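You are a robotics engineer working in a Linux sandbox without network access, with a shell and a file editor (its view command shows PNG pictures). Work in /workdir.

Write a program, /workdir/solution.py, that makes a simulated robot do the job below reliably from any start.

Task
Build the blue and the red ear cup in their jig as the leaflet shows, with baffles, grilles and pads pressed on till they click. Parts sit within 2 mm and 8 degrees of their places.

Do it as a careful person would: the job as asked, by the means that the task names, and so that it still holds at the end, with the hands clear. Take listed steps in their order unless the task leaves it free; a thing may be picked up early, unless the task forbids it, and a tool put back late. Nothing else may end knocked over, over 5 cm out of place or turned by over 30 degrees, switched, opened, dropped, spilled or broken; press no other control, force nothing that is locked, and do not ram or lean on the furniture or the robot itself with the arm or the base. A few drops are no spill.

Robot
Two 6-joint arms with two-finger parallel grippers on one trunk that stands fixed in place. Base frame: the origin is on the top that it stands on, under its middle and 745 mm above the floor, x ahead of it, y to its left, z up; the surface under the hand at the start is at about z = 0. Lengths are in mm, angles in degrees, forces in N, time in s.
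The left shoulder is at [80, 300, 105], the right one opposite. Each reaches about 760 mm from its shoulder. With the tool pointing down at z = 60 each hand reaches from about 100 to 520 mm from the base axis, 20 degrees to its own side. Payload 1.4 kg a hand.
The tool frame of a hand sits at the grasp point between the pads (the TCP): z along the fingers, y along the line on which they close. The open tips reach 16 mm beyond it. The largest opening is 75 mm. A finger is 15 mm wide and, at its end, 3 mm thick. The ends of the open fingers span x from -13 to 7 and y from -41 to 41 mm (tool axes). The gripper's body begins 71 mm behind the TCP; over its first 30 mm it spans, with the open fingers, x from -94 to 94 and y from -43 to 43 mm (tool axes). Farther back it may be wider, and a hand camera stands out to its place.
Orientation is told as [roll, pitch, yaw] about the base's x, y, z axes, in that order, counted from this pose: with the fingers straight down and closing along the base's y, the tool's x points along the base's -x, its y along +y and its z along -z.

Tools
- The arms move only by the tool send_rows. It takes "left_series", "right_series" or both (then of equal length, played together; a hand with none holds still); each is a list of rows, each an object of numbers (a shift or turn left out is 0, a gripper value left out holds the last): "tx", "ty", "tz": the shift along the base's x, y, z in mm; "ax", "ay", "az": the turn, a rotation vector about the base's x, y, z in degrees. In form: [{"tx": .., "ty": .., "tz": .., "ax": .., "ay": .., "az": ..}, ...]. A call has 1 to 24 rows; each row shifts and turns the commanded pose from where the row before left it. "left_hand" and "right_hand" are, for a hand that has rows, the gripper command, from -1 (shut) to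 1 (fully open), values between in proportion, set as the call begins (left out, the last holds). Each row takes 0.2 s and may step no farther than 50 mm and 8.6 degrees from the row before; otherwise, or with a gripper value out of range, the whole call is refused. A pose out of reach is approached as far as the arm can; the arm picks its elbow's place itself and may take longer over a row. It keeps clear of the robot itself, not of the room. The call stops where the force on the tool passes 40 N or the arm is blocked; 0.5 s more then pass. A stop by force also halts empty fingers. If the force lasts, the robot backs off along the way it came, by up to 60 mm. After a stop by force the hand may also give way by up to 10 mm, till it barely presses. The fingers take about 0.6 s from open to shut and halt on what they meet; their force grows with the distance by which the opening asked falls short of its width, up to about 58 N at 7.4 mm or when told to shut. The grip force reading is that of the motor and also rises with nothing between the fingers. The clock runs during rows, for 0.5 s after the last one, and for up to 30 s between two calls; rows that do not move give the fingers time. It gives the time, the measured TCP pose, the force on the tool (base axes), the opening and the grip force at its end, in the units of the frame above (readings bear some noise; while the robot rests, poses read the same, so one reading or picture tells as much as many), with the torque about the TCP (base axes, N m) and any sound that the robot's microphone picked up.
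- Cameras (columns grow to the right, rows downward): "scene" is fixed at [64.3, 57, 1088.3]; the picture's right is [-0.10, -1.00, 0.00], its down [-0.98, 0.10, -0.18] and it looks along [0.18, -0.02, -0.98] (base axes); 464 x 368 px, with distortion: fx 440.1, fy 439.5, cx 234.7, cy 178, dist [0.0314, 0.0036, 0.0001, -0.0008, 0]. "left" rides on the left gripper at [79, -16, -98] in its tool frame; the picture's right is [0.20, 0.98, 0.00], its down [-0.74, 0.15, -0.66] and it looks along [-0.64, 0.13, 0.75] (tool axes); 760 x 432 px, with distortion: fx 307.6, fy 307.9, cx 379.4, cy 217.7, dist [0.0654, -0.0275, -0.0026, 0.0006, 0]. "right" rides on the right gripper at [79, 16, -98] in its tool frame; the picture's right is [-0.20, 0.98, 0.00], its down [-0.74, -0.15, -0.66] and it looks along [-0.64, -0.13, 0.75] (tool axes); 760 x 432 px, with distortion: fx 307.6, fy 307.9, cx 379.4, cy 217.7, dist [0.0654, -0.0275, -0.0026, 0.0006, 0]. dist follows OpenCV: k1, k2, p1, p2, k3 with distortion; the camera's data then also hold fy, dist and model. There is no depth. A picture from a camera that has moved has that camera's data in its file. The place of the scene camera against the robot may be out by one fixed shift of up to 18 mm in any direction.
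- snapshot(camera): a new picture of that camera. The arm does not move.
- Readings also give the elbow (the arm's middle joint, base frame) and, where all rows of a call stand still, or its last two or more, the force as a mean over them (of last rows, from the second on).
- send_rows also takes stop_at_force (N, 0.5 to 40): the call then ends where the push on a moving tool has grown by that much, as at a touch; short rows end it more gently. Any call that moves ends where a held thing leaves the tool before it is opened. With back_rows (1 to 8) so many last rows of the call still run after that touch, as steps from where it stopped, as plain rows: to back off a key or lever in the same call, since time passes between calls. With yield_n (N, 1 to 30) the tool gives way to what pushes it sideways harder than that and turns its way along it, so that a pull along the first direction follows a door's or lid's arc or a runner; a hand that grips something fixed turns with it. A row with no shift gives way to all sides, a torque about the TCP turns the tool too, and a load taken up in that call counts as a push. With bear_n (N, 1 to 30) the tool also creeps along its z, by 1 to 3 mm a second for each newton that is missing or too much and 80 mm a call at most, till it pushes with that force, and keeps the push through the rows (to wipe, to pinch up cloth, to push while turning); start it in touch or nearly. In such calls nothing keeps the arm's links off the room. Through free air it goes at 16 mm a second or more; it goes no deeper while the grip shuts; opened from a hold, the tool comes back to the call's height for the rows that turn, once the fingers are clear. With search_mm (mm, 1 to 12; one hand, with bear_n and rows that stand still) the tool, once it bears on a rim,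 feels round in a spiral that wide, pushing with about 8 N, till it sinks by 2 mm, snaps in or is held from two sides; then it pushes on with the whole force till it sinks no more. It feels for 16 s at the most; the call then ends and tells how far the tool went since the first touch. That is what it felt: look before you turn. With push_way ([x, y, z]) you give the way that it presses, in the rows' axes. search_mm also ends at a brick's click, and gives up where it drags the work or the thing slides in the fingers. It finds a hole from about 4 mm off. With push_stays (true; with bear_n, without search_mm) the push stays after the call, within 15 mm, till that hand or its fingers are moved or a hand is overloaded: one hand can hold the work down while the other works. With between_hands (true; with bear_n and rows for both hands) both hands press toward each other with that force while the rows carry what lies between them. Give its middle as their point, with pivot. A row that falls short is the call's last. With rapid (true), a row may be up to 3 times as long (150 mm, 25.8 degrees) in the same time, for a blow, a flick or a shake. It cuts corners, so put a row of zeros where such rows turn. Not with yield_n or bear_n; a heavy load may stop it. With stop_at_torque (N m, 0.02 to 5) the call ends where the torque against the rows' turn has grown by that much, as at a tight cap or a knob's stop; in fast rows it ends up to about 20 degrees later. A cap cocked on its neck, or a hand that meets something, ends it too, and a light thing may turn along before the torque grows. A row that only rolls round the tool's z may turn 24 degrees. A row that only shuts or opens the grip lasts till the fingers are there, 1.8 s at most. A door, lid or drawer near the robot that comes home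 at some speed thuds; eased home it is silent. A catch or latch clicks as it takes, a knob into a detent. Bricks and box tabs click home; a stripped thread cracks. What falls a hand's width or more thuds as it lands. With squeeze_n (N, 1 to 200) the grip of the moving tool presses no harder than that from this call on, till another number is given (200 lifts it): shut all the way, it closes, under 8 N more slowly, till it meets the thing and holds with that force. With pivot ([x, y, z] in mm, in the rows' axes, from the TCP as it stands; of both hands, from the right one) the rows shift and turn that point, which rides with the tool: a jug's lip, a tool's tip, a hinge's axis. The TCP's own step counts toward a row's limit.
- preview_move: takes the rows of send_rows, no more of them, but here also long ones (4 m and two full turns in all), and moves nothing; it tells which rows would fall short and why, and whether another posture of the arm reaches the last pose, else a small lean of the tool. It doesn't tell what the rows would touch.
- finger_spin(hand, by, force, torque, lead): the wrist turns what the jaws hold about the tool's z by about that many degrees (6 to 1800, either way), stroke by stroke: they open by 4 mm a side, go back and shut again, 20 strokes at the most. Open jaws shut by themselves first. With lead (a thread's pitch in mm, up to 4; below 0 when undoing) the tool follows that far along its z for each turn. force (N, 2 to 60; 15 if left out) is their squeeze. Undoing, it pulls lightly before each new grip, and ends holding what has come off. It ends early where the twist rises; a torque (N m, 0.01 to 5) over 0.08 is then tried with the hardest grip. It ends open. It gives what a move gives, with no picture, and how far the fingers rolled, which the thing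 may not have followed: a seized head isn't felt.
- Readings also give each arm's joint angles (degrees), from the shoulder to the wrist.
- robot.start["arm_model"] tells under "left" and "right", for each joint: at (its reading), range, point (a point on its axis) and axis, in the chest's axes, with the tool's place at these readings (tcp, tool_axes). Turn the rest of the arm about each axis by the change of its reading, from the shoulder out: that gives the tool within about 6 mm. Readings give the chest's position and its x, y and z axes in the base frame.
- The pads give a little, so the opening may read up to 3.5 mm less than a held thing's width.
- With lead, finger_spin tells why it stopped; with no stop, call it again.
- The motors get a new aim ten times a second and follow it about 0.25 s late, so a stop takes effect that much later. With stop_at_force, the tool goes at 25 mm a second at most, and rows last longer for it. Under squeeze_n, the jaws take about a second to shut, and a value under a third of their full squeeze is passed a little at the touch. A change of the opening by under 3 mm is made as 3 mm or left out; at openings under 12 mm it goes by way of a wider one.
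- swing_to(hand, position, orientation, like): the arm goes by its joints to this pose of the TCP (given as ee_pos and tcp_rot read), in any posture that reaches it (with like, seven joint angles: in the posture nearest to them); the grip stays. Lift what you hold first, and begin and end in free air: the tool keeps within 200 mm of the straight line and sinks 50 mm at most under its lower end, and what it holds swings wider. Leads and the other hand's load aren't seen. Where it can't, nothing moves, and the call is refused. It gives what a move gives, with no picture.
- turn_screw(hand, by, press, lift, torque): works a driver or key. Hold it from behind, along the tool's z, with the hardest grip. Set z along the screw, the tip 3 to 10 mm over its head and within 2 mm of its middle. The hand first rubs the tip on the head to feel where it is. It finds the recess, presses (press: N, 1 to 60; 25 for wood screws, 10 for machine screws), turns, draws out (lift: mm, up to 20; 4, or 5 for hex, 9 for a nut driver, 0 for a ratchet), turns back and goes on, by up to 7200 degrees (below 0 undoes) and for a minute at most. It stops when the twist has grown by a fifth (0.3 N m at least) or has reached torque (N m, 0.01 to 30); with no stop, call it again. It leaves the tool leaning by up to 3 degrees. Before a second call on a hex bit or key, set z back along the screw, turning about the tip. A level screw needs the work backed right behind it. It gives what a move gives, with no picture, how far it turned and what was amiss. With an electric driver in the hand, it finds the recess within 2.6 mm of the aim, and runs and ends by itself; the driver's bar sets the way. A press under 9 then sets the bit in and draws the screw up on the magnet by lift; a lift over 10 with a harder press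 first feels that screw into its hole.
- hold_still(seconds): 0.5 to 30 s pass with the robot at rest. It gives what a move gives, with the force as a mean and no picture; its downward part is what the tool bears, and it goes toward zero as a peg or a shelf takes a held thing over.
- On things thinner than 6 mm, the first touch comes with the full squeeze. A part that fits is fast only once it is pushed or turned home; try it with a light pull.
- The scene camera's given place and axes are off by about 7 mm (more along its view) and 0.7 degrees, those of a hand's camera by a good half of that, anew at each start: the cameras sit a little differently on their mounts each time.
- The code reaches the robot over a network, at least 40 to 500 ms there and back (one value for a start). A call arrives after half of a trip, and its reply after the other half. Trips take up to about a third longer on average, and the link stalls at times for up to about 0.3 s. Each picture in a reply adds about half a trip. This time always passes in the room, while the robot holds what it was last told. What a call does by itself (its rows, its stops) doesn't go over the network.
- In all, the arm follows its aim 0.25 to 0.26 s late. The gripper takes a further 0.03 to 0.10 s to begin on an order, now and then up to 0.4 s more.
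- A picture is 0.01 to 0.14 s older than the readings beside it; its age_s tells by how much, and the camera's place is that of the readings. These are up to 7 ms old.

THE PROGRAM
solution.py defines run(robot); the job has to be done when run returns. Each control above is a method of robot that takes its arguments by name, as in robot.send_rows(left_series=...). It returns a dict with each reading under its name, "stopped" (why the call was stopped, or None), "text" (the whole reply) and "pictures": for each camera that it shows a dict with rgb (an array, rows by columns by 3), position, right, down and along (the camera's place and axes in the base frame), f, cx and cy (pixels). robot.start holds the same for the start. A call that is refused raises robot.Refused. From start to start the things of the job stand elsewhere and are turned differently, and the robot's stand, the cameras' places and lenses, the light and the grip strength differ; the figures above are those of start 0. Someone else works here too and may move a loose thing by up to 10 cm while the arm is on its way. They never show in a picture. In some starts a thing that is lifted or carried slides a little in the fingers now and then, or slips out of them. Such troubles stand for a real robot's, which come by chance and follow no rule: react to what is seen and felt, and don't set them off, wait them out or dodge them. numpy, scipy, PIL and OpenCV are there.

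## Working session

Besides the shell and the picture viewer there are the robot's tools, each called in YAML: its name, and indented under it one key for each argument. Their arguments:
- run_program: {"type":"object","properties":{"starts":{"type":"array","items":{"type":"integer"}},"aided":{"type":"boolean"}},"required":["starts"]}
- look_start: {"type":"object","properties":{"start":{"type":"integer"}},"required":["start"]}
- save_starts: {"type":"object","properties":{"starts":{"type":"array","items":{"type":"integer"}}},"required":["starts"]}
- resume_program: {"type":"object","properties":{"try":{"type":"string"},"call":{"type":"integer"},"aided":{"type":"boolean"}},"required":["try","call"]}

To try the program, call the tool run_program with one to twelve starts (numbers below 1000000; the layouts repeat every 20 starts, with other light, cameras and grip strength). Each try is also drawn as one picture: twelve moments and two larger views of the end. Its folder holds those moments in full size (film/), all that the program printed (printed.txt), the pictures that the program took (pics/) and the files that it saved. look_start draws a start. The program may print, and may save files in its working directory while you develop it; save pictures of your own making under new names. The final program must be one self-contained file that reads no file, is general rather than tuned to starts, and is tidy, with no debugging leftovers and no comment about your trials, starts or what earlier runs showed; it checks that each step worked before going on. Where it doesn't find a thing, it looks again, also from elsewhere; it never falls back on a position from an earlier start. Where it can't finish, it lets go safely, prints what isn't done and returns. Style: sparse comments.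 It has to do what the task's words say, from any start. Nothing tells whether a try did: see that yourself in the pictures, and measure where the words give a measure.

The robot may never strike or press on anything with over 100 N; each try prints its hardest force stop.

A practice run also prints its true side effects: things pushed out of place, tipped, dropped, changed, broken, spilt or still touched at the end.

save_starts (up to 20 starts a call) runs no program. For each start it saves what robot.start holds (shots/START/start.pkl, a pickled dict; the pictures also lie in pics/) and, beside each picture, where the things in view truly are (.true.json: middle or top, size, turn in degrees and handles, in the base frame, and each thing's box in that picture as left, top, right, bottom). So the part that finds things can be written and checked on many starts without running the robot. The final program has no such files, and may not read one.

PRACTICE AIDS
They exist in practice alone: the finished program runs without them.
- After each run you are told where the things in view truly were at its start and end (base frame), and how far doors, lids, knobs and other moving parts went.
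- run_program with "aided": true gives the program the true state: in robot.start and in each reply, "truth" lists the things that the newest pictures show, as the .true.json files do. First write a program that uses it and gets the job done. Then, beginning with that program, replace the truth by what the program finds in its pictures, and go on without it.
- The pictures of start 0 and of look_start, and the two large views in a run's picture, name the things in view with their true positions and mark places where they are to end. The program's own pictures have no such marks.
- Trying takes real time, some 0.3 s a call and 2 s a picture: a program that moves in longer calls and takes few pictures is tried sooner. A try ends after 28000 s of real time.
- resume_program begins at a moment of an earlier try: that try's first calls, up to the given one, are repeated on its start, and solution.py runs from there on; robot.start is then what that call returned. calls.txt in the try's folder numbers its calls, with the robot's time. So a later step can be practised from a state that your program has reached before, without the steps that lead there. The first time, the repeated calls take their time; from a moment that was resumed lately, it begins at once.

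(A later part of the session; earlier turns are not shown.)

```bash
cd /workdir; cat src/d_jig.py src/f_find.py
```

```text
# ---------------------------------------------------------------- the jig

JIG_TOP = 8.0
JIG_HALF = np.array([49.4, 104.2])
NEST_Y = {"blue": 52.0, "red": -52.0}
NEST_OUTER, NEST_INNER, NEST_HEIGHT = 32.0, 27.7, 6.5
LABEL_X, LABEL_HALF = (-47.3, -34.1), 17.0


def jig_edges():
    """Points, directions and kinds (0 plate, 1 label, 2 and 3 a nest's outer and inner rim) of the jig's edges."""
    x, y = JIG_HALF
    pieces = [spread([(x, y, 0), (-x, y, 0), (-x, -y, 0), (x, -y, 0), (x, y, 0)], (20, 40, 20, 40), 0.04) + (0,)]
    for middle in NEST_Y.values():
        (near, far), low, high = LABEL_X, middle - LABEL_HALF, middle + LABEL_HALF
        pieces.append(spread([(near, low, 0), (far, low, 0), (far, high, 0), (near, high, 0)], (4, 10, 4), 0.15) + (1,))
        for kind, radius, way in ((2, NEST_OUTER, 1), (3, NEST_INNER, -1)):
            pieces.append((ring(radius, NEST_HEIGHT) + middle * Y, way * np.cross(Z, ring(1)), kind))
    return (np.vstack([p[0] for p in pieces]), np.vstack([p[1] for p in pieces]),
            np.concatenate([np.full(len(p[0]), p[2]) for p in pieces]))


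JIG_EDGES = jig_edges()


def spot_jig(picture):
    """A first guess at the jig's pose: a pale plate with a blue and a red label, on the green top."""
    cell = 3.0
    xs, ys = np.arange(60, 560, cell), np.arange(-400, 400, cell)
    pixels = picture.project(np.stack(np.broadcast_arrays(xs[:, None], ys, JIG_TOP), -1))
    colour, shown = picture.colours(pixels) + 4, picture.shows(pixels)
    r, g, b = np.moveaxis(colour / colour.sum(-1, keepdims=True), -1, 0)
    layers = [np.float32(layer * shown) for layer in (
        (np.ptp([r, g, b], axis=0) < 0.09) & (colour.mean(-1) > 75), g - r > 0.12, b - r > 0.22, r - g > 0.25)]
    layers[1] *= g > b
    layers[2] *= b > g
    u, v = np.meshgrid(np.arange(-26, 27) * cell, np.arange(-44, 45) * cell, indexing="ij")
    best = (0, None)
    for yaw in range(-15, 16, 3):
        x, y = apply(frame(turn(-Z * yaw)), np.stack([u, v, 0 * u], -1)).transpose(2, 0, 1)[:2]
        outside = np.maximum(np.abs(x) - JIG_HALF[0], np.abs(y) - JIG_HALF[1])
        labels = [(np.abs(x - np.mean(LABEL_X)) < 9) & (np.abs(y - middle) < 20) for middle in NEST_Y.values()]
        masks = [outside < 0, (outside > 0) & (outside < 20)] + labels
        score = 1
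        for layer, mask in zip(layers, masks):
            score = score * (0.1 + cv2.filter2D(layer, -1, np.float32(mask / mask.sum()), borderType=cv2.BORDER_CONSTANT))
        i, j = np.unravel_index(np.argmax(score), score.shape)
        if score[i, j] > best[0]:
            best = (score[i, j], frame(turn(Z * yaw), (xs[i], ys[j], JIG_TOP)))
    return best


def fit_jig(picture, guess, reaches, leeway, hidden=None):
    """The jig's pose as this picture sees it, its information matrix, and how many edge points agree."""
    points, ways, kinds = JIG_EDGES
    pose = guess
    for reach in reaches:
        pixels, normals = edge_normals(lambda p: picture.project(apply(pose, p)), points, ways, np.cross(Z, ways))
        steps, colour, change = picture.across_edges(pixels, normals, reach)
        kind = kinds[:, None]
        strength = np.where(kind == 0, change[..., ::2].mean(-1), np.where(kind == 1, -change[..., 1], change.mean(-1)))
        outer, inner = np.roll(colour, 5, 1), np.roll(colour, -5, 1)
        pale = np.where(kind == 1, outer.min(-1) / (outer.max(-1) + 1), inner.min(-1) / (inner.max(-1) + 1))
        green = ramp((outer[..., 1] - outer[..., 0]) / (outer.sum(-1) + 10), 0.0, 0.06)
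        offset, strength = best_edges(steps, strength, ramp(pale, 0.55, 0.75) * np.where(kind == 0, 0.3 + 0.7 * green, 1))
        found = pixels + offset[:, None] * normals
        shown = picture.shows(pixels) & picture.shows(found) & ((kinds < 2) | (reach < 6))
        if hidden is not None:
            shown &= ~hidden(apply(pose, points))
        good = shown & (strength > 4)
        if good.sum() < 30:
            return guess, np.zeros((6, 6)), 0, 0.0

        def misses(T):
            return np.sum((picture.project(apply(T, points[good])) - found[good]) * normals[good], 1)

        pose, information = fit_pose(pose, misses, max(reach / 3, 0.6), guess, leeway)
    agreeing = int(np.sum(np.abs(misses(pose)) < 0.6))
    return pose, information, agreeing, agreeing / shown.sum()


def balance_colours(arm, pictures, jig):
    """Scales the camera's colours so that the jig's plate looks a light grey."""
    plate = apply(jig, np.stack(np.broadcast_arrays(np.arange(-30, 46, 5.0)[:, None], np.arange(-100, 101, 5), 0), -1))
    seen = []
    for picture in pictures:
        pixels = picture.project(plate)
        seen.append(picture.sample(picture.raw, pixels)[picture.shows(pixels)] + 1.0)
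    seen = np.vstack(seen)
    clear = seen[seen.max(1) < 250]
    arm.gains = np.float32(190 / np.median(seen[:, 1]) / np.median(clear / clear[:, 1:2], 0))


def calibrate(arms, pictures, jig):
    """Fits the arms' errors and the jig's place to all views of the jig; gives the jig's pose."""
    count = len(ERROR_SPREAD)
    views = [p for p in pictures if p.jig_view is not None]
    stiffness = np.diag(np.r_[np.tile(1 / ERROR_SPREAD ** 2, len(arms)), 1e-6, 1e-6, 1e-4])
    for _ in range(4):
        A = stiffness.copy()
        b = -stiffness @ np.concatenate([arm.errors for arm in arms] + [np.zeros(3)])
        for i, arm in enumerate(arms):
            # The readings are within a few millimetres where the arm starts.
            drift = [(arm.modelled(arm.zero, 0, arm.errors + 0.02 * e) - arm.rest)[:3, 3] for e in np.eye(count + 1, count)]
            J, own = (drift[:-1] - drift[-1]).T / 0.02, slice(count * i, count * (i + 1))
            A[own, own] += J.T @ J / 9
            b[own] -= J.T @ drift[-1] / 9
        for picture in views:
            arm, (seen, information) = picture.arm, picture.jig_view

            def misses(errors):
                return step_between(jig, arm.modelled(picture.angles, picture.lag, errors) @ arm.mount @ seen)

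            miss = misses(arm.errors)
            J = np.zeros((6, len(b)))
            first = count * arms.index(arm)
            J[:, first:first + count] = np.array([misses(arm.errors + 0.02 * e) - miss for e in np.eye(count)]).T / 0.02
            J[[0, 1, 5], [-3, -2, -1]] = -1
            weight = np.linalg.inv(np.linalg.inv(information + 1e-4 * np.eye(6)) + np.diag([0.1] * 3 + [0.01] * 3))
            weight /= max(1, np.sqrt(miss @ weight @ miss) / 4)
            A += J.T @ weight @ J
            b -= J.T @ weight @ miss
        change = np.linalg.solve(A, b)
        for i, arm in enumerate(arms):
            arm.errors = arm.errors + change[count * i:count * (i + 1)]
        jig = nudged(jig, np.r_[change[-3:-1], 0, 0, 0, change[-1]])
    for picture in pictures:
        picture.update()
    return jig


# ---------------------------------------------------------------- finding things

CELL = 2.0
TABLE_HALF, TABLE_DEPTH = 605.0, 445.0  # the top's extent, from the jig's middle
BOARD_TOP, POST_TOP, POST_RADIUS, CARTON_TOP = 6.0, 14.0, 18.0, 110.0
LEAFLET_HALF, LEAFLET_SLOPE, LEAFLET_TOP = 210.0, 2.75, 270.0
# What each kind of part looks like from above, at which heights, and the radius of its hollow.
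LOOKS = {"baffle": (None, (19, 10), -1), "shell": (None, (19,), -1), "pad": ("black", (10,), 13), "driver": ("gold", (10,), -1),
         "grille": ("rough", (19, 10), -1), "board": ("green", (10,), 7), "lens": ("white", (10,), -1)}


def disc(radius, hole=-1.0):
    steps = np.arange(-int(radius / CELL) - 1, int(radius / CELL) + 2) * CELL
    distance = np.hypot(steps[:, None], steps)
    return np.float32((distance <= radius) & (distance > hole))


def mean_over(layer, mask):
    return cv2.filter2D(np.float32(layer), -1, mask / mask.sum(), borderType=cv2.BORDER_CONSTANT)


class Plan:
    """Pictures laid onto a level: how much each cell looks like each material."""

    def __init__(self, pictures, low, high, z, materials):
        xs, ys = np.arange(low[0], high[0], CELL), np.arange(low[1], high[1], CELL)
        self.cells = np.stack(np.broadcast_arrays(xs[:, None], ys, z), -1)
        self.mean, self.most = ({m: np.zeros(self.cells.shape[:2], np.float32) for m in materials} for _ in range(2))
        self.weight = np.zeros(self.cells.shape[:2], np.float32)
        for picture in pictures:
            rays = np.float32(self.cells - picture.pose[:3, 3])
            lengths = np.linalg.norm(rays, axis=-1)
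            near = (rays @ np.float32(picture.pose[:3, 2]) > 0.5 * lengths) & (rays[..., 2] < -0.38 * lengths)
            pixels = picture.project(self.cells[near])
            shown = picture.shows(pixels)
            near[near] = shown
            colours = picture.colours(pixels[shown])
            weight = (250 * rays[near, 2] / lengths[near] ** 2) ** 2
            self.weight[near] += weight
            for material in materials:
                value = (picture.sample(picture.roughness(), pixels[shown]) * likeness("shaded", colours)
                         if material == "rough" else likeness(material, colours))
                self.mean[material][near] += weight * value
                self.most[material][near] = np.maximum(self.most[material][near], value)
        for material in materials:
            self.mean[material] /= self.weight + 1e-3

    def peaks(self, score, apart, count):
        score, found = score.copy(), []
        while len(found) < count and score.max() > 0.06:
            place = self.cells[np.unravel_index(np.argmax(score), score.shape)]
            found.append((score.max(), place))
            score[np.linalg.norm(self.cells - place, axis=-1) < apart] = 0
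        return found


class Ground:
    """Heights of the top and of all that stands fixed on it; without pictures, the worst that is likely."""

    def __init__(self, jig, pictures=(), doubt=0.0):
        self.low, high = np.array([-140.0, jig[1, 3] - 720]), np.array([860, jig[1, 3] + 720])
        plan = Plan(pictures, self.low, high, BOARD_TOP, ("mat", "wood"))
        self.cells = plan.cells
        x, y = plan.cells[..., 0], plan.cells[..., 1]
        u, v = np.moveaxis(apply(inverse(jig), plan.cells)[..., :2], -1, 0)
        self.mat, wood = (mean_over(plan.most[m], disc(3)) > 0.6 for m in ("mat", "wood"))
        self.wood = wood & ~self.mat & (u < 170)
        self.plate = (np.abs(u) < JIG_HALF[0] + 1) & (np.abs(v) < JIG_HALF[1] + 1)
        self.unknown = ~(self.mat | wood | self.plate)
        nearest = tuple(distance_transform_edt(~(self.mat | wood), return_distances=False, return_indices=True))
        self.level = np.float32(np.where(self.plate, JIG_TOP, BOARD_TOP * self.wood[nearest]))
        self.fixed = self.level.copy()
        from_nest = np.hypot(u, np.abs(v) - NEST_Y["blue"])
        self.fixed[(from_nest > NEST_INNER - 2) & (from_nest < NEST_OUTER + 1)] = JIG_TOP + NEST_HEIGHT
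        wide = cv2.morphologyEx(np.uint8(~self.mat), cv2.MORPH_OPEN, np.ones((36, 36), np.uint8)) > 0
        self.fixed[wide & (u > 240) & (np.abs(v) > 340)] = CARTON_TOP
        self.fixed[(x < 100) & (np.abs(np.abs(y) - 300) < 104)] = 12
        self.fixed[np.hypot(x - 60, np.abs(y) - 300) < 45] = 130
        self.fixed[np.hypot(x, y) < 58] = 50
        self.fixed[np.hypot(x, y) < 30] = 900
        self.fixed[(np.abs(v) > TABLE_HALF - 4 - doubt) | (u > TABLE_DEPTH - 4)] = 900
        foot = self.find_leaflet(u > 110) if pictures else jig @ frame(p=135 * X)
        u, v = np.moveaxis(apply(inverse(foot), self.cells)[..., :2], -1, 0)
        under = (u > -4) & (np.abs(v) < LEAFLET_HALF + (8 if pictures else 100))
        self.fixed[under] = np.maximum(self.fixed, np.minimum(20 + LEAFLET_SLOPE * u, LEAFLET_TOP))[under]
        self.padded = cv2.dilate(self.fixed, np.uint8(disc(12)))

    def find_leaflet(self, beyond):
        """The foot of the standing leaflet, a long straight edge beyond the jig."""
        steps = np.arange(-15, 16) * CELL, np.arange(-125, 126) * CELL
        window = np.stack(np.broadcast_arrays(steps[0][:, None], steps[1], 0), -1)
        covered, best = np.float32(~self.mat & ~self.wood & beyond), (-1, None)
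        for yaw in np.arange(-12, 12.1, 1.5):
            u, v = np.moveaxis(apply(frame(turn(-Z * yaw)), window)[..., :2], -1, 0)
            inside = (u > 0) & (u < 8) & (np.abs(v) < LEAFLET_HALF)
            outside = (u > -14) & (u < 8) & (np.abs(v) < LEAFLET_HALF + 30) & ~inside
            score = mean_over(covered, np.float32(inside)) - mean_over(covered, np.float32(outside))
            score[self.cells[..., 0] > 660] = 0
            place = np.unravel_index(np.argmax(score), score.shape)
            if score[place] > best[0]:
                best = score[place], frame(turn(Z * yaw), self.cells[place])
        trace("leaflet", best[0], best[1][:3, 3], turn_of(best[1][:3, :3]))  # DEV
        return best[1]

    def account_for(self, part):
        """The top is bare where a part hid it, but for the post that it may rest on."""
        distance = np.linalg.norm((self.cells - part.middle)[..., :2], axis=-1)
        self.unknown &= distance > part.shape.radius + 9
        if part.lowest > BOARD_TOP + 4 and part.kind in ("baffle", "grille") and not self.at(self.plate, part.middle):
            self.unknown |= distance < POST_RADIUS

    def at(self, layer, points):
        index = np.clip(np.rint((np.asarray(points)[..., :2] - self.low) / CELL).astype(int), 0, np.array(layer.shape) - 1)
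        return layer[index[..., 0], index[..., 1]]


def good_views(pictures, middle, radius, count):
    """The pictures that show a place best, from sides that differ."""
    rated = []
    for picture in pictures:
        ray = unit(picture.pose[:3, 3] - middle)
        if ray[2] > 0.4 and -ray @ picture.pose[:3, 2] > 0.55:
            shown = picture.shows(picture.project(middle + ring(radius + 3, 0, 12))).mean()
            if shown > 0.6:
                rated.append([shown ** 3 * picture.scale_at(middle) * ray[2], ray, picture])
    chosen = []
    while rated and len(chosen) < count:
        _, ray, picture = rated.pop(int(np.argmax([r[0] for r in rated])))
        chosen.append(picture)
        for other in rated:
            other[0] *= 1 - 0.6 * ramp(other[1] @ ray, 0.7, 1.0)
    return chosen


def likely_axes(kind, level_only):
    """Ways in which a part may lie."""
    if level_only:
        return [turn(Z * yaw) for yaw in ((0, 45, 90, 135) if kind == "board" else (0,))]
    tilts = {"lens": (45, 90, 135, 180), "driver": (25,), "board": (20,)}.get(kind, (15,))
    return [turn(turn(Z * way) @ X * tilt) @ R for tilt in tilts for way in range(0, 360 if tilt < 180 else 1, 60)
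            for R in likely_axes(kind, True)[::2]]


def fit_at(kind, colour, place, pictures, ground, others):
    """The best fit of a part about a place, with its agreement."""
    shape = SHAPES[kind]
    views = good_views(pictures, place, shape.radius, 5)
    level = ground.at(ground.level, place + ring(shape.radius / 2, 0, 8)).max()
    others = [p for p in others if np.linalg.norm(p.middle - place) < 75]
    tried = []

    def attempt(R, middle, lift=0.0):
        part = Part(kind, colour, frame(R, middle - R[:, 2] * shape.height / 2))
        part.pose[2, 3] += level + lift - part.lowest
        part.fit(views[:3], (6, 3.5), [10, 10, 3, 6, 6, 20], others)
        part.fit(views[:3], (2,), [5, 5, 3, 8, 8, 10], others)
        tried.append(part)

    if not views:
        return None
    for lift in {"baffle": (8, 0), "grille": (6, 0)}.get(kind, (1,)):
        for R in likely_axes(kind, True):
            attempt(R, place, lift)
    best = max(tried, key=lambda p: p.agreement)
    if best.agreement < 0.6 or kind in ("lens", "board"):
        for R in likely_axes(kind, False):
            attempt(R, best.middle if best.agreement > 0.35 else place)
    tried = sorted(tried, key=lambda p: -p.agreement)[:4]
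    for part in tried:
        part.fit(views, (2.5, 1.5, 1.5), [5, 5, 4, 10, 10, 10], others)
        part.agreement *= 1 - ramp(abs(part.lowest - level - 3), 7, 16)
    return max(tried, key=lambda p: p.agreement)


def likely_places(kind, colour, plans, ground, known, count):
    """The places that look most like this kind of part."""
    radius, rated = SHAPES[kind].radius, []
    material, levels, hole = LOOKS[kind]
    for plan in (plans[z] for z in levels):
        free = ground.at(ground.fixed, plan.cells) < 30
        for part in known:
            free &= np.linalg.norm((plan.cells - part.middle)[..., :2], axis=-1) > part.shape.radius + 1
        layer = plan.mean[colour or material]
        if kind == "lens":
            bare = ground.at(ground.fixed, plan.cells) < JIG_TOP + 1
            layer = np.where(ground.at(ground.plate, plan.cells), plan.mean["rough"] * bare, layer)
        layer = layer * free
        score = free * (mean_over(layer, disc(radius, hole)) - 0.6 * mean_over(layer, disc(radius + 14, radius + 5)))
        rated += plan.peaks(score, radius + 5, count)
    places = []
    for _, place in sorted(rated, key=lambda r: -r[0]):
        if all(np.linalg.norm((place - other)[:2]) > radius for other in places):
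            places.append(place)
    return places[:count]


def find_parts(wanted, pictures, ground, known, low, high):
    """Looks for the wanted (kind, colour) pairs in a window of the top; the known parts are left out."""
    plans = {10: Plan(pictures, low, high, 10, ("white", "green", "gold", "black", "rough", "blue", "red")),
             19: Plan(pictures, low, high, 19, ("rough", "blue", "red"))}
    found = []
    for kind, colour in sorted(set(wanted), key=lambda w: (list(LOOKS).index(w[0]), w[1])):
        count, fits = wanted.count((kind, colour)), []
        for place in likely_places(kind, colour, plans, ground, known + found, count + 4):
            if sum(p.agreement > 0.62 for p in fits) >= count:
                break
            part = fit_at(kind, colour, place, pictures, ground, known + found)
            trace("fit", kind, colour, place, part and (round(part.agreement, 2), part.middle.round(1), round(part.tilt)))  # DEV
            if part is not None and part.agreement > 0.38:
                fits.append(part)
        for part in sorted(fits, key=lambda p: -p.agreement):
            apart = [np.linalg.norm(part.middle - p.middle) / max(part.shape.radius, p.shape.radius) for p in known + found]
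            if count and min(apart, default=1) > 0.7:
                found.append(part)
                count -= 1
    return found
```

```bash
cd /workdir; cat dev/lg.py dev/z.py dev/aimerr.py dev/tr.py; ls runs | tail -20; df -h /workdir | tail -1
```

```text
"""lg.py RUN [-a] [-k PATTERN] [-f FROM] [-n LINES]: the log after the survey"""
import sys,glob,re,argparse
ap=argparse.ArgumentParser(); ap.add_argument('run'); ap.add_argument('-a',action='store_true'); ap.add_argument('-k'); ap.add_argument('-x'); ap.add_argument('-f',default=r'\] plan'); ap.add_argument('-n',type=int,default=150); ap.add_argument('-w',type=int,default=170); ap.add_argument('-b',type=int,default=0)
o=ap.parse_args()
L=open(sorted(glob.glob(f'/workdir/runs/*{o.run}'))[-1]+'/log.txt').read().split('\n')
L=[re.sub(r' +',' ',l).replace('[ ','[') if l.startswith('[') else l for l in L]
i=next(i for i,l in enumerate(L) if re.search(o.f,l)); n=0
for l in L[max(i-o.b,0):]:
    if l.startswith('  pic'): continue
    if o.k:
        if not re.search(o.k,l): continue
    elif not o.a and (re.match(r'    \d+s ',l) and "['" not in l and '["' not in l or re.search(r'\] (go|settle) ',l)): continue
    if o.x and re.search(o.x,l): continue
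    l=re.sub(r'np\.(int64|float64)','',l); l=re.sub(r'(\.\d\d)\d+',r'\1',l); l=re.sub(r' +',' ',l).replace('[ ','[').replace(' ]',']'); l=re.sub(r'^\[\d+\] ','',l)
    print(l[:o.w]); n+=1
    if n>=o.n: break
"""z.py RUN idx[:kind].. : zoomed views about the fingertips, with the fitted part of that picture"""
import sys; sys.path.insert(0,'/workdir/dev')
import devtools as D, numpy as np, cv2, glob, os
m=D.load(); run=os.path.basename(sorted(glob.glob(f'/workdir/runs/*{sys.argv[1]}'))[-1]); d=D.unpickle(run); P=d['pics']; ims=[]; S=int(os.environ.get('S',400)); H=float(os.environ.get('H',95))
for a in sys.argv[2:]:
    i,_,kind=a.partition(':'); p=P[int(i)]; s=[s for s in d['sights'] if s[0]==int(i) and s[1]==kind]
    if s:
        s=max(s,key=lambda s:s[4]); part=m.Part(s[1],s[2],p.pose@s[3]); im=D.overlay(m,p,part,S,H)
    else:
        c=p.pixels(m.apply(m.inverse(p.arm.mount),[0,0,22.])); k=S/2/H
        im=cv2.warpAffine(p.raw,np.array([[k,0,S/2-k*c[0]],[0,k,S/2-k*c[1]]]),(S,S),flags=cv2.INTER_CUBIC); im=((im/255.)**.7*255).astype(np.uint8)
    cv2.putText(im,a,(4,16),0,.55,(255,255,255),2); ims.append(im)
D.sheet(ims,min(len(ims),int(os.environ.get('C',4))))
"""aimerr.py RUN..: error of (held part - shell) as seen, along the view's heading, sideways and up, for each visit to a cup"""
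import sys,glob,pickle,os; sys.path.insert(0,'/workdir/dev')
import devtools as D, numpy as np
np.set_printoptions(precision=1,suppress=True,linewidth=200)
m=D.load()
for r in sys.argv[1:]:
    d=pickle.load(open(sorted(glob.glob(f'/workdir/runs/*{r}'))[-1]+'/data.pkl','rb')); P=d['pics']; by={}; groups=[]; shell={}
    for i,k,c,T,a in d['sights']: by.setdefault(i,{}).setdefault(k,(c,T,a))
    for i in sorted(by):
        for t in d['truths'][i] or []:
            if t['name'] in('cup shell','baffle ring') and t['centre'][2] in(20,33) and t['tilt']<2: shell[int(t['centre'][1]>d['bench'].jig[1,3])]=np.array(t['centre'][:2])
        ks=[k for k in by[i] if k!='shell']
        if 'shell' not in by[i] or len(ks)!=1 or P[i].gap>60: continue
        k=ks[0]; p=P[i]; e=m.apply(p.pose@by[i][k][1],[0,0,m.SHAPES[k].height/2]); s=(p.pose@by[i]['shell'][1])[:3,3]
        if np.linalg.norm(e-m.apply(p.tool,[0,0,16]))>14: continue
        T=[t for t in d['truths'][i] if D.KIND.get(t['name'])==k]; side=int(s[1]>d['bench'].jig[1,3])
        if not T or side not in shell: continue
        t=min(T,key=lambda t:np.linalg.norm(t['centre']-e)); seat=m.seat_of(d['bench'],'blue' if side else 'red','shell')[:3,3]
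        err=np.r_[(e-seat)[:2]-(t['centre'][:2]-shell[side]),e[2]-t['centre'][2]]; h=m.unit((e-p.pose[:3,3])*[1,1,0])
        if not groups or groups[-1][0]!=(k,side) or i-groups[-1][2]>1: groups.append([(k,side),[],i])
        groups[-1][1].append([err@h,err@np.cross(m.Z,h),err[2],by[i][k][2]]); groups[-1][2]=i
    for g,E,i in groups:
        E=np.array(E)[:6]; print(r[-7:],g,i,len(E),E.mean(0),E.std(0))
"""tr.py RUN x y [from to]: true things near a place, whenever they change"""
import sys,glob,pickle; sys.path.insert(0,'/workdir/dev')
import devtools as D, numpy as np
m=D.load(); d=pickle.load(open(sorted(glob.glob(f'/workdir/runs/*{sys.argv[1]}'))[-1]+'/data.pkl','rb')); xy=np.array(sys.argv[2:4],float); lo,hi=(map(int,sys.argv[4:6]) if len(sys.argv)>4 else (0,9999)); last={}
for i,T in enumerate(d['truths']):
    out=[]
    for t in T or []:
        if t['name'] in D.KIND and np.linalg.norm(t['centre'][:2]-xy)<25:
            k=D.KIND[t['name']]; s=f"{k} {[int(v) for v in t['centre']]} t{t['tilt']} y{t['yaw']:.0f} z{t['foot_top_z']}"
            if last.get(k)!=s: out.append(s)
            last[k]=s
    if out and lo<=i<=hi: print(i,' | '.join(out))
011_start0
012_start21
012_start22
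012_start23
012_start26
012_start35
012_start38
013_start21
014_start21
015_start21
016_start21
017_start21
018_start21
018_start22
019_start22
020_start21
020_start22
021_start22
022_start22
023_start22
/dev/vda        252G  4.6G   77G   6% /
```

```bash
cd /workdir; ls runs/020_start21 | head; python dev/lg.py 020_start21 -n 130 -x 'anchor|sight shell' -w 150; cat runs/020_start21/printed.txt | head -20
```

```text
calls.txt
data.pkl
film
film.png
log.txt
pics
printed.txt
solution.py
plan shell blue [114. 130. 12.] 1.6 ('left', (285), 4)
miss [-0. 0.5 0.3 0.8 0.3 0.6]
gripped shell 56 54.5
slid [-0.1 -0. 2.4 -0.2 -1.6 0.]
aim [-1.99 1.82 -0.] 10.17 0.0
aim [0.46 -1.44 -0.] 7.21 0.5
aim [-0.26 -0.17 -0.] 7.4 0.2
dipped 0 [0.01 -0.51 4.61] [-2. 2.5 1.7]
dipped 0 [-0.49 0.02 0.97] [-3. 3.6 1.4]
rests shell [-0.54 0.22 1.39] 0.7 0.27 1.0
rests shell [-0.09 -0.22 0.28] 0.1 0.24 0.41
clear left [503. 148. 251.] True
clear left [503. 141. 250.] True
clear left [503. 148. 251.] True
clear left [500. 135. 248.] True
clear left [503. 141. 250.] True
clear left [503. 148. 251.] True
clear left [500. 135. 248.] True
clear left [503. 141. 250.] True
clear left [500. 135. 248.] True
clear right [144. 633. 377.] True
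clear right [145. 612. 358.] True
clear right [145. 653. 395.] True
clear right [135. 631. 372.] True
clear right [136. 607. 352.] True
clear right [147. 586. 337.] True
clear right [139. 652. 394.] True
clear right [128. 630. 368.] True
clear right [130. 604. 346.] True
clear right [142. 581. 331.] True
clear right [134. 652. 392.] True
clear right [122. 629. 365.] True
clear right [123. 601. 342.] True
clear right [138. 577. 325.] True
clear right [128. 652. 390.] True
clear right [115. 627. 361.] True
clear right [117. 598. 337.] True
clear right [132. 573. 318.] True
clear right [147. 645. 420.] True
clear right [122. 652. 388.] True
clear right [107. 626. 358.] True
clear right [109. 595. 331.] True
clear right [127. 568. 311.] True
clear right [144. 633. 377.] True
clear right [145. 612. 358.] True
plan shell red [286. -312. 18.] 1.6 ('right', (0), 4)
miss [-0.3 0.2 -0.2 0.2 0.9 0.1]
gripped shell 56 54.5
aim [-0.53 -1.3 0.] 8.09 0.3
aim [-0.35 0.01 -0.] 6.31 0.5
dipped 0 [-0.86 -0.43 0.58] [-3.1 -1.9 -0.2]
rests shell [-0.77 -0.72 0.44] 1.8 0.2 0.08
rests shell [-0.08 -0.19 -0.15] 0.2 0.15 -0.47
plan lens blue [507. 292. 6.] 4.4 ('left', (0), 13)
 sight lens pic 61 agr 0.85 at [507.9 290.3 6.] tilt 3.0 moved [0.7 -2.1 0.2] TRUE [507.0, 291.0, 5.0] t0 y-159.0
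 sight pad pic 61 agr 0.85 at [498. 218.9 9.1] tilt 0.4 moved [1.3 -1.3 -0.7] TRUE [496.0, 220.0, 8.0] t0 y117.0
 sight lens pic 62 agr 0.83 at [508.3 290.4 6.2] tilt 3.7 moved [0.5 0. 0.3] TRUE [507.0, 291.0, 5.0] t0 y-159.0
miss [-0.4 -0.3 0.3 0.4 0.3 0.7]
gripped lens 18 16.5
 sight lens pic 63 agr 0.81 at [506.8 290.3 22.6] tilt 3.4 moved [0.1 0.2 -0.] TRUE [506.0, 291.0, 22.0] t0 y-159.0
 sight lens pic 63 agr 0.82 at [507.5 290.4 22.2] tilt 4.5 moved [0.9 0.3 -0.5] TRUE [506.0, 291.0, 22.0] t0 y-159.0
 sight lens pic 64 agr 0.73 at [290. -32.3 56.4] tilt 1.2 moved [0. -0. -0.1] TRUE [291.0, -34.0, 56.0] t5 y148.0
 sight lens pic 64 agr 0.68 at [290.4 -32.7 55.9] tilt 1.5 moved [0.4 -0.4 -0.6] TRUE [291.0, -34.0, 56.0] t5 y148.0
 sight lens pic 65 agr 0.68 at [297.4 -31.2 23.] tilt 0.1 moved [-0.1 -0.1 -0.] TRUE [298.0, -33.0, 22.0] t3 y147.0
 sight lens pic 65 agr 0.66 at [297.7 -31.4 22.9] tilt 2.1 moved [0.3 -0.5 -0.1] TRUE [298.0, -33.0, 22.0] t3 y147.0
aim [0.02 1.91 0.] 9.13 0.1
 sight lens pic 66 agr 0.63 at [296.9 -33.2 21.2] tilt 0.4 moved [-0.1 -0.1 -0.] TRUE [298.0, -35.0, 20.0] t3 y149.0
 sight lens pic 66 agr 0.63 at [297.3 -33.6 20.9] tilt 2.3 moved [0.5 -0.7 -0.3] TRUE [298.0, -35.0, 20.0] t3 y149.0
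aim [-0.29 -0.39 -0.] 7.29 0.4
dipped 0 [0.2 -1.17 5.85] [-0.7 2.4 2.]
dipped 0 [-0.69 0.01 0.61] [-2.7 4.6 0.4]
 sight lens pic 67 agr 0.46 at [296.1 -31.7 15.1] tilt 0.9 moved [0. 0.1 0.] TRUE [297.0, -34.0, 14.0] t4 y149.0
 sight lens pic 67 agr 0.32 at [295.9 -32.1 15.2] tilt 0.9 moved [-0.1 -0.3 0.2] TRUE [297.0, -34.0, 14.0] t4 y149.0
 sight lens pic 67 agr 0.36 at [296.7 -32.5 15.9] tilt 11.8 moved [0.4 -0.6 1.1] TRUE [297.0, -34.0, 14.0] t4 y149.0
 sight lens pic 67 agr 0.34 at [296.3 -32. 16.] tilt 11.4 moved [0.3 -0.5 0.6] TRUE [297.0, -34.0, 14.0] t4 y149.0
 sight lens pic 67 agr 0.17 at [296. -31.9 14.6] tilt 25.6 moved [-0.3 0.2 0.1] TRUE [297.0, -34.0, 14.0] t4 y149.0
 sight lens pic 67 agr 0.25 at [296.1 -31.7 16.2] tilt 23.6 moved [0.2 -0.4 0.4] TRUE [297.0, -34.0, 14.0] t4 y149.0
rests lens [-0.55 0.18 1.19] 0.9 0.19 0.84
 sight lens pic 68 agr 0.45 at [296.3 -32. 13.7] tilt 0.0 moved [-0.3 -0.2 -0.2] TRUE [297.0, -34.0, 14.0] t0 y149.0
 sight lens pic 68 agr 0.64 at [295.6 -31.6 15.4] tilt 5.2 moved [-0.6 -0. -0.5] TRUE [297.0, -34.0, 14.0] t0 y149.0
rests lens [-0.64 -0.04 1.55] 5.2 0.44 -0.5
clear left [503. 146. 251.] True
clear left [504. 139. 249.] True
clear left [503. 146. 251.] True
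clear left [500. 133. 248.] True
clear left [504. 139. 249.] True
clear left [503. 146. 251.] True
clear left [500. 134. 248.] True
clear left [504. 139. 249.] True
plan lens red [391. 47. 5.] 4.5 ('left', (285), 13)
 sight lens pic 69 agr 0.82 at [389.5 45.2 5.7] tilt 1.4 moved [-1.1 -2.1 0.2] TRUE [390.0, 46.0, 5.0] t0 y-127.0
 sight lens pic 70 agr 0.77 at [388.9 45.3 5.6] tilt 1.2 moved [-0.6 0.1 -0.1] TRUE [390.0, 46.0, 5.0] t0 y-127.0
miss [-0.1 -0.1 0.7 0.4 0.4 -0.3]
gripped lens 18 16.8
 sight lens pic 71 agr 0.66 at [389.1 44.9 27.1] tilt 1.0 moved [-0.1 0. -0.1] TRUE [390.0, 46.0, 26.0] t0 y-127.0
 sight lens pic 71 agr 0.67 at [389.2 44.6 27.1] tilt 2.7 moved [0.1 -0.4 -0.1] TRUE [390.0, 46.0, 26.0] t0 y-127.0
 sight lens pic 72 agr 0.66 at [291. -137.2 62.1] tilt 0.4 moved [-0.1 0.2 -0.2] TRUE [291.0, -138.0, 62.0] t1 y-115.0
 sight lens pic 72 agr 0.84 at [291.2 -137.6 61.9] tilt 3.6 moved [0.2 -0.5 -0.3] TRUE [291.0, -138.0, 62.0] t1 y-115.0
slid [-0.5 -0. 0.4 0.3 -3.2 -0.1]
 sight lens pic 73 agr 0.61 at [297.4 -134.7 20.] tilt 0.8 moved [0. -0. -0.] TRUE [298.0, -136.0, 20.0] t4 y-113.0
 sight lens pic 73 agr 0.76 at [297.7 -135.1 19.9] tilt 2.7 moved [0.4 -0.7 -0.2] TRUE [298.0, -136.0, 20.0] t4 y-113.0
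slid [-0.8 0.1 0.3 -0.1 -2.9 -0.]
aim [0.79 1.13 -0.] 6.01 2.7
 sight lens pic 74 agr 0.60 at [296.3 -135.5 16.3] tilt 2.8 moved [-0. -0. 0.] TRUE [296.0, -135.0, 16.0] t4 y-112.0
 sight lens pic 74 agr 0.61 at [296.3 -135.6 16.3] tilt 3.8 moved [0. -0.2 -0.] TRUE [296.0, -135.0, 16.0] t4 y-112.0
aim [-0.36 0.17 -0.] 2.44 2.8
 sight lens pic 75 agr 0.64 at [296.2 -135.4 15.7] tilt 3.2 moved [-0. -0. 0.] TRUE [296.0, -136.0, 16.0] t3 y-112.0
 sight lens pic 75 agr 0.66 at [296.2 -135.4 15.8] tilt 4.3 moved [-0.1 -0.1 0.2] TRUE [296.0, -136.0, 16.0] t3 y-112.0
aim [-0.3 0.14 -0.] 1.76 3.2
 sight lens pic 76 agr 0.69 at [295.7 -134.9 16.4] tilt 4.2 moved [-0. -0. 0.] TRUE [295.0, -135.0, 16.0] t2 y-112.0
 sight lens pic 76 agr 0.69 at [295.7 -135. 16.5] tilt 5.3 moved [-0. -0.2 0.1] TRUE [295.0, -135.0, 16.0] t2 y-112.0
aim [-0.85 0.63 0.] 2.55 4.2
dipped 0 [-0.74 0.41 1.59] [2.1 -4.5 3.3]
dipped 0 [-0.61 0.05 0.79] [-0.2 2.6 0.1]
 sight lens pic 77 agr 0.68 at [296.5 -135.8 14.8] tilt 5.3 moved [0.1 -0.1 0.1] TRUE [296.0, -136.0, 15.0] t2 y-111.0
 sight lens pic 77 agr 0.68 at [296.4 -135.7 15.] tilt 6.5 moved [0. -0.2 0.3] TRUE [296.0, -136.0, 15.0] t2 y-111.0
rests lens [0.07 -0.36 0.95] 5.3 -0.14 0.29
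 sight lens pic 78 agr 0.38 at [296.5 -135.8 13.8] tilt 0.1 moved [-0.1 0. -0.1] TRUE [296.0, -136.0, 14.0] t0 y-111.0
 sight lens pic 78 agr 0.38 at [296.1 -134.9 15.6] tilt 1.9 moved [-0.4 0.8 -0.3] TRUE [296.0, -136.0, 14.0] t0 y-111.0
rests lens [-0.1 0.03 -0.06] 0.1 0.06 -0.2
plan board blue [325. 166. 14.] 2.8 ('left', 270, 4)
 sight board pic 79 agr 0.78 at [325.5 165.4 13.7] tilt 0.9 moved [0.1 -0.9 -0.] TRUE [325.0, 165.0, 13.0] t0 y-112.0
 sight board pic 80 agr 0.66 at [325.3 164.5 13.7] tilt 0.9 moved [-0.2 -0.9 -0.] TRUE [325.0, 165.0, 13.0] t0 y-112.0
miss [-0. -0.1 0.7 -0.2 0.1 0.7]
gripped board 13 12.2
 sight board pic 81 agr 0.73 at [325.1 164.8 38.1] tilt 1.1 moved [0.3 0.1 -0.1] TRUE [325.0, 164.0, 38.0] t0 y-113.0
 sight board pic 81 agr 0.71 at [325.4 164.8 37.8] tilt 0.7 moved [0.6 0.1 -0.4] TRUE [325.0, 164.0, 38.0] t0 y-113.0
 sight board pic 82 agr 0.58 at [292.5 -32.9 63.] tilt 0.3 moved [0.3 0.2 -0.] TRUE [293.0, -35.0, 63.0] t1 y-91.0
 sight board pic 82 agr 0.59 at [292.8 -32.8 62.7] tilt 0.3 moved [0.5 0.2 -0.4] TRUE [293.0, -35.0, 63.0] t1 y-91.0
 sight board pic 83 agr 0.50 at [297.6 -30.1 32.7] tilt 0.3 moved [0.2 0.1 0.1] TRUE [298.0, -32.0, 33.0] t1 y-90.0
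Trying again: a board does not go into the blue cup
Both cups are built.
```

View /workdir/start0/pics/000_scene.png

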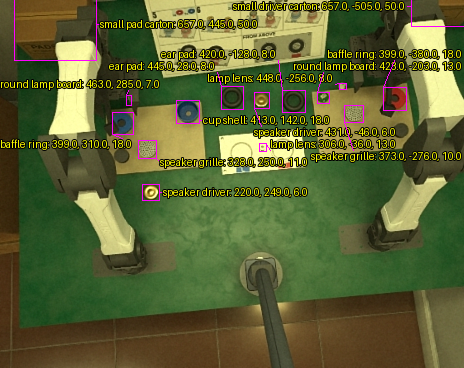

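```bash
cd /workdir; python dev/lg.py 020_start21 -f 'plan baffle' -n 150 -k 'plan|aim|dipped|rests|press|slid|TROUBLE|heard' -w 130; python dev/aimerr.py 020_start21 020_start22
```

```text
plan baffle blue [399. 260. 18.] 1.6 ('left', (0), 4)
aim [-0.14 2.82 0.] 6.4 1.8
aim [-1.3 1.66 0.] 4.91 2.7
slid [-1.3 0.2 -0.4 -0.6 0.3 0.1]
aim [-1.04 0.42 0.] 4.48 3.3
aim [-0.49 0.63 0.] 5.06 3.8
dipped 0 [-1.52 1.56 4.27] [-0.1 2.1 0.8]
dipped 0 [-2.06 2.33 3.21] [-0.8 2.9 2.2]
dipped 1.0 [-2.1 2.92 2.69] [-1.1 2.9 2.5]
dipped 2.5 [-1.62 5.31 2.43] [-2.4 4.2 1.5]
rests baffle [-1.38 5.3 2.63] 3.0 -2.77 -2.74
aim [-2.42 6.75 0.] 6.5 2.9
aim [0.06 1.18 0.] 6.39 4.0
aim [-1.29 -0.25 0.] 6.29 4.2
aim [-0.86 1.28 0.] 5.35 4.1
dipped 0 [-0.02 -0.25 5.78] [-1.8 3.5 0.7]
dipped 0 [-0.48 0.31 4.08] [-0.5 0.2 2.]
dipped 1.0 [-0.89 1.1 2.57] [-1.9 1.5 2.1]
rests baffle [-0.32 1.08 3.11] 4.2 -0.67 1.51
rests baffle [0.24 -0.32 0.87] 0.3 0.05 1.29
press 5 [-0.6 -0.2 2. -0.4 -0.1 0.6] [1.8 -2.1 10.3]
press 10 [-0.9 0.1 1.7 -0.5 -0.1 0.6] [2.5 -2.5 16.9]
 929s l n6 tip [295.1 -31.9 37.7] F [2.2 -2.5 22.] gap 35.1 ['heard: snap']
press 15 [-1.5 -0. -0.2 -0.8 -0.1 0.6] [2.2 -2.5 22.]
rests baffle [-0.22 -0.06 -0.14] 0.3 0.2 -0.42
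plan baffle red [400. -430. 17.] 1.6 ('right', (330), 4)
aim [-2. 0.01 -0.] 7.63 0.2
aim [0.43 0.05 -0.] 5.51 0.2
dipped 0 [0.49 -0.16 1.95] [-2.7 -1. 1.5]
dipped 0 [0.45 -0.21 1.75] [-3.9 -2.4 3.5]
rests baffle [-0.07 -0.13 1.24] 1.2 0.05 1.3
rests baffle [0.01 0.64 0.68] 0.4 -0.59 0.97
press 5 [0.5 0.3 3.2 0.1 -0.2 0.1] [-0.1 0.7 9.2]
press 10 [0.4 0.3 3.4 0.1 -0.2 0.1] [0.5 0. 17.]
 992s r n6 tip [297.3 -135.2 40.4] F [-0.6 0.9 22.6] gap 37.7 ['heard: snap']
press 15 [0.6 0.6 2.7 0.3 -0.2 0.] [-0.6 0.9 22.6]
rests baffle [-0.21 0.72 -0.54] 0.2 -0.74 -0.42
plan driver blue [202. 25. 5.] 1.6 ('left', (300), 4)
aim [-0.92 1.52 0.] 13.52 0.4
aim [-0.08 0.22 0.] 10.98 0.4
dipped 0 [-0.22 0.58 7.37] [0.2 0.3 1.7]
dipped 0 [-0.35 0.77 2.93] [-1.6 2.9 1.2]
rests driver [0.24 -0.3 3.03] 0.8 -0.03 3.72
rests driver [0.25 -0.3 0.84] 0.3 0.02 1.37
plan driver red [501. -406. 6.] 1.9 ('right', (315), 4)
aim [-0.39 -0.32 0.] 11.79 0.2
aim [-0.38 -0.33 0.] 10.47 0.4
aim [-0.4 -0.36 0.] 10.5 0.4
aim [-0.42 -0.37 0.] 10.51 0.4
dipped 0 [-0.34 -0.6 0.71] [-2.6 -1.5 0.5]
rests driver [0.27 0.36 0.8] 2.1 -0.35 1.86
rests driver [0.1 0.28 0.04] 0.1 -0.23 0.36
plan grille blue [317. 266. 16.] 1.6 ('left', (345), 4)
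slid [-0.5 0.4 0.3 -0.9 -3.4 0.]
aim [1.56 1.74 -0.] 9.08 0.2
aim [-0.56 -0.66 -0.] 8.53 0.7
aim [-0.41 -0.08 -0.] 5.92 0.8
dipped 0 [-0.09 -0.32 6.] [-1.7 2.5 1.4]
dipped 0 [-0.42 -0.24 4.78] [0.2 0. 1.9]
dipped 1.0 [-0.09 -0.12 0.81] [-2.7 4.9 0.4]
slid [-0.9 0.4 -1.6 0.3 9.6 0.]
rests grille [0.9 -0.56 2.32] 10.3 -0.14 5.51
aim [2.24 -2.14 0.] 10.19 9.4
aim [0.08 0.18 0.] 4.2 9.1
aim [0.43 -0.62 0.] 5.5 7.5
aim [-0.11 0.13 0.] 7.42 6.6
dipped 0 [-0.55 0.1 7.46] [-0.9 -0.4 1.7]
dipped 0 [-0.71 0.86 3.91] [-1.8 3. 1.]
dipped 1.0 [0.06 -0.2 2.77] [-3.1 5.5 1.2]
rests grille [0.78 -0.55 3.37] 6.4 -0.02 5.51
aim [-0.99 0.85 0.] 4.98 6.6
slid [0.1 -0.1 -0.3 0.9 -1.9 -0.1]
aim [-0.19 0.49 0.] 8.3 4.3
aim [-0.51 -0.04 0.] 8.2 4.2
aim [-1.54 1.42 0.] 5.87 4.6
dipped 0 [1.17 -1.51 6.11] [-1.2 3.5 0.1]
dipped 0 [1.14 -1.38 4.58] [0.2 0.3 3.2]
dipped 1.0 [0.86 -1.26 4.03] [-1.1 1.4 3.4]
dipped 2.5 [0.46 -1.24 3.8] [-0.8 2.1 4.1]
rests grille [1.12 -0.96 4.12] 3.5 -0.15 6.35
rests grille [-0.28 0.09 2.18] 3.3 0.13 2.41
press 5 [-0.8 0.6 1.4 -0.1 -0. 0.4] [4.1 -4.5 11.4]
press 10 [-1.3 0.3 0.8 -0.3 -0.1 0.3] [1.8 -1.1 15.8]
press 15 [-2.5 1. -0.4 -0.2 0. 0.3] [3. -3.1 23.2]
 1254s l n6 tip [293.5 -31.1 43.3] F [-0.1 2.3 27.5] gap 25.8 ['heard: snap']
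press 20 [-3.1 0.7 -3.3 -0.4 0. 0.2] [-0.1 2.3 27.5]
rests grille [0.64 -0.33 -0.14] 0.3 -0.18 1.21
plan grille red [317. -438. 12.] 1.6 ('right', (330), 4)
slid [0.8 -0.3 -2.4 0.3 0.9 -0.]
aim [-0.81 -1.56 -0.] 8.98 0.2
aim [-0.11 0.03 0.] 7.22 0.2
dipped 0 [0.24 0.03 3.82] [-2.8 -1.6 1.7]
dipped 0 [0.32 0. 3.94] [-3.2 -0.9 3.3]
dipped 1.0 [0.24 -0.08 3.6] [-3.4 -1.1 4.7]
dipped 2.5 [0.3 -0.12 3.52] [-2.5 -0.4 4.3]
slid [-2.1 -0.9 -0.3 0.1 8.9 -0.]
rests grille [2.31 0.38 3.46] 10.6 0.18 7.52
aim [1.47 -1.52 0.] 10.06 10.5
aim [-0.34 -0.23 0.] 7.87 10.5
aim [0. -0.45 0.] 8.05 10.2
aim [0.01 -0.3 0.] 8.23 10.2
dipped 0 [0.47 -0.66 4.27] [-3.1 -2.5 3.1]
dipped 0 [0.41 -0.87 4.12] [-6.1 -2.1 4.]
dipped 1.0 [0.51 -1.04 4.02] [-3.8 -1.5 3.8]
dipped 2.5 [0.57 -0.93 3.92] [-1.4 -0.7 5.5]
rests grille [-0.18 -1.15 3.58] 12.7 0.76 4.72
slid [-1.1 0.2 1.5 -2.2 -10.2 0.3]
aim [0.48 -0.15 0.] 8.28 3.9
aim [-0.34 0.24 0.] 7.61 4.1
aim [0.15 -0.37 0.] 7.11 4.1
aim [0.09 0.2 0.] 7.29 4.1
dipped 0 [0.84 -0.34 3.06] [-4. -2. 1.2]
dipped 0 [1. -0.17 2.95] [-5.5 -2.5 3.]
rests grille [0.54 -0.07 2.85] 5.0 0.52 4.24
rests grille [0.06 0.45 0.31] 0.0 -0.4 0.67
press 5 [0.4 0.2 3.8 -0.7 0.9 0.1] [-3. -1. 7.7]
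press 10 [0.5 0.3 4. -0.7 0.9 -0.] [-0.2 0.2 14.9]
 1412s r n6 tip [297.3 -135.7 48.7] F [-1.2 0.2 21.1] gap 26.4 ['heard: snap']
press 15 [0.7 0.2 3.9 -0.7 0.8 -0.] [-1.2 0.2 21.1]
rests grille [0.7 -0.01 -0.1] 0.3 0.25 1.07
plan pad blue [498. 219. 9.] 1.6 ('left', (0), 4)
slid [-0.7 0.3 -2. 0.5 -0.7 -0.]
aim [-1.07 1.49 -0.] 11.03 0.3
aim [0.71 0.39 0.] 10.41 0.4
aim [-0.86 0.06 0.] 10.21 0.3
aim [0.12 -0.28 0.] 9.87 0.3
dipped 0 [0.29 -0.16 6.5] [-0.5 2. 1.6]
dipped 0 [-0.28 0.16 3.95] [0. 0.8 2.1]
rests pad [-0.73 0.37 4.23] 0.6 0.32 3.48
rests pad [-0.5 -0.44 0.98] 0.4 0.6 0.72
press 5 [-1.4 -0.1 1. -0.1 -0. -0.6] [-2.7 4. 7.9]
press 10 [-2. -0.4 0.7 -0.3 0. -0.6] [2.3 -2.3 17.1]
 1466s l n6 tip [294.7 -33. 54.4] F [0.4 1.9 20.8] gap 42.3 ['heard: snap']
press 15 [-1.9 -1.1 -0.6 -0.6 -0.2 -0.7] [0.4 1.9 20.8]
rests pad [-0.23 -0.1 0.1] 0.2 0.26 -0.18
plan pad red [266. -218. 11.] 1.9 ('right', (52.34), 4)
aim [-2.27 -2.15 0.] 11.03 0.7
aim [0.78 0.06 0.] 10.35 0.3
aim [-1.4 -0.38 0.] 10.35 0.5
aim [0.77 0.25 -0.] 10.63 0.3
dipped 0 [-1.2 -0.72 2.18] [-4.2 -1.8 0.8]
rests pad [-0.87 -0.32 1.86] 2.4 -0.21 1.55
rests pad [-0.08 -0.03 0.77] 0.2 0.03 0.55
press 5 [0.4 0.1 3. -0.5 0.7 -0.4] [-0.7 0.8 7.4]
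press 10 [0.1 -0.2 3. -0.6 0.8 -0.5] [-1.2 0.2 15.9]
 1536s r n6 tip [296.9 -136.1 57.2] F [-2.3 -1.3 21.1] gap 40.3 ['heard: snap']
press 15 [0.2 -0.2 2.5 -0.7 0.8 -0.5] [-2.3 -1.3 21.1]
rests pad [-0.02 -0.1 -0.22] 0.0 0.08 -0.32
start21 ('lens', 1) 67 4 [-0.2 -0.5  0.9  0.6] [0.2 0.2 0.3 0.1]
start21 ('lens', 0) 77 6 [0.3 0.  0.1 0.6] [0.6 0.4 0.3 0. ]
start21 ('board', 1) 110 6 [-0.2 -0.1 -0.1  0.5] [0.2 0.3 0.1 0.1]
start21 ('board', 1) 119 4 [ 0.7 -0.2  0.1  0.4] [0.6 0.2 0.4 0. ]
start21 ('board', 0) 127 4 [0.5 0.6 0.7 0.7] [0.4 0.  0.3 0.1]
start21 ('baffle', 1) 142 6 [ 0.2 -0.  -0.5  0.8] [0.5 0.5 0.3 0.1]
start21 ('baffle', 0) 151 4 [ 0.5  0.6 -0.8  0.9] [0.4 0.1 0.3 0. ]
start21 ('driver', 1) 160 4 [ 0.8  0.3 -0.5  0.6] [0.3 0.3 0.3 0.1]
start21 ('driver', 0) 170 6 [ 1.5 -0.1 -0.7  0.6] [0.4 0.3 0.2 0.1]
start21 ('grille', 1) 189 6 [ 0.6  0.1 -0.9  0.7] [0.6 0.3 0.8 0.1]
start21 ('grille', 0) 208 6 [ 1.6  0.3 -0.9  0.8] [1.5 0.4 0.4 0.2]
start21 ('pad', 1) 219 6 [ 0.1 -0.2  0.5  0.7] [0.5 0.3 0.3 0. ]
start21 ('pad', 0) 230 6 [0.  0.2 0.1 0.8] [0.5 0.5 0.3 0. ]
start22 ('lens', 1) 72 4 [ 0.3  0.1 -0.1  0.4] [0.3 0.3 0.1 0. ]
start22 ('lens', 0) 107 6 [ 2.2 -0.4 -1.5  0.6] [0.5 0.4 0.6 0. ]
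start22 ('lens', 0) 116 4 [ 2.  -0.  -1.4  0.7] [0.4 0.1 0.1 0.2]
start22 ('board', 1) 124 4 [ 0.2 -0.1  2.3  0.5] [0.4 0.3 0.4 0.1]
start22 ('board', 0) 132 4 [ 1.   0.1 -0.2  0.6] [0.5 0.4 0.2 0. ]
start22 ('baffle', 1) 142 6 [-0.   0.2 -0.4  0.9] [0.5 0.1 0.4 0. ]
start22 ('baffle', 0) 151 4 [-0.  -0.2 -0.8  0.9] [0.5 0.2 0.2 0. ]
start22 ('driver', 1) 186 6 [ 0.2 -0.1 -0.1  0.5] [0.4 0.3 0.1 0.1]
start22 ('driver', 1) 222 6 [ 0.8  0.1 -0.3  0.6] [0.4 0.4 0.2 0.1]
start22 ('driver', 1) 258 6 [ 0.7  0.5 -0.3  0.6] [0.2 0.3 0.3 0.1]
start22 ('driver', 1) 294 6 [ 0.7 -0.1  0.2  0.6] [0.3 0.2 0.3 0.1]
start22 ('driver', 1) 304 5 [ 0.4 -0.1 -0.8  0.6] [0.4 0.2 0.3 0.1]
start22 ('driver', 0) 342 6 [-2.1  0.   1.   0.4] [0.5 0.3 0.6 0.1]
start22 ('driver', 0) 413 6 [-0.9 -0.4  0.7  0.4] [0.7 0.4 0.5 0.1]
```

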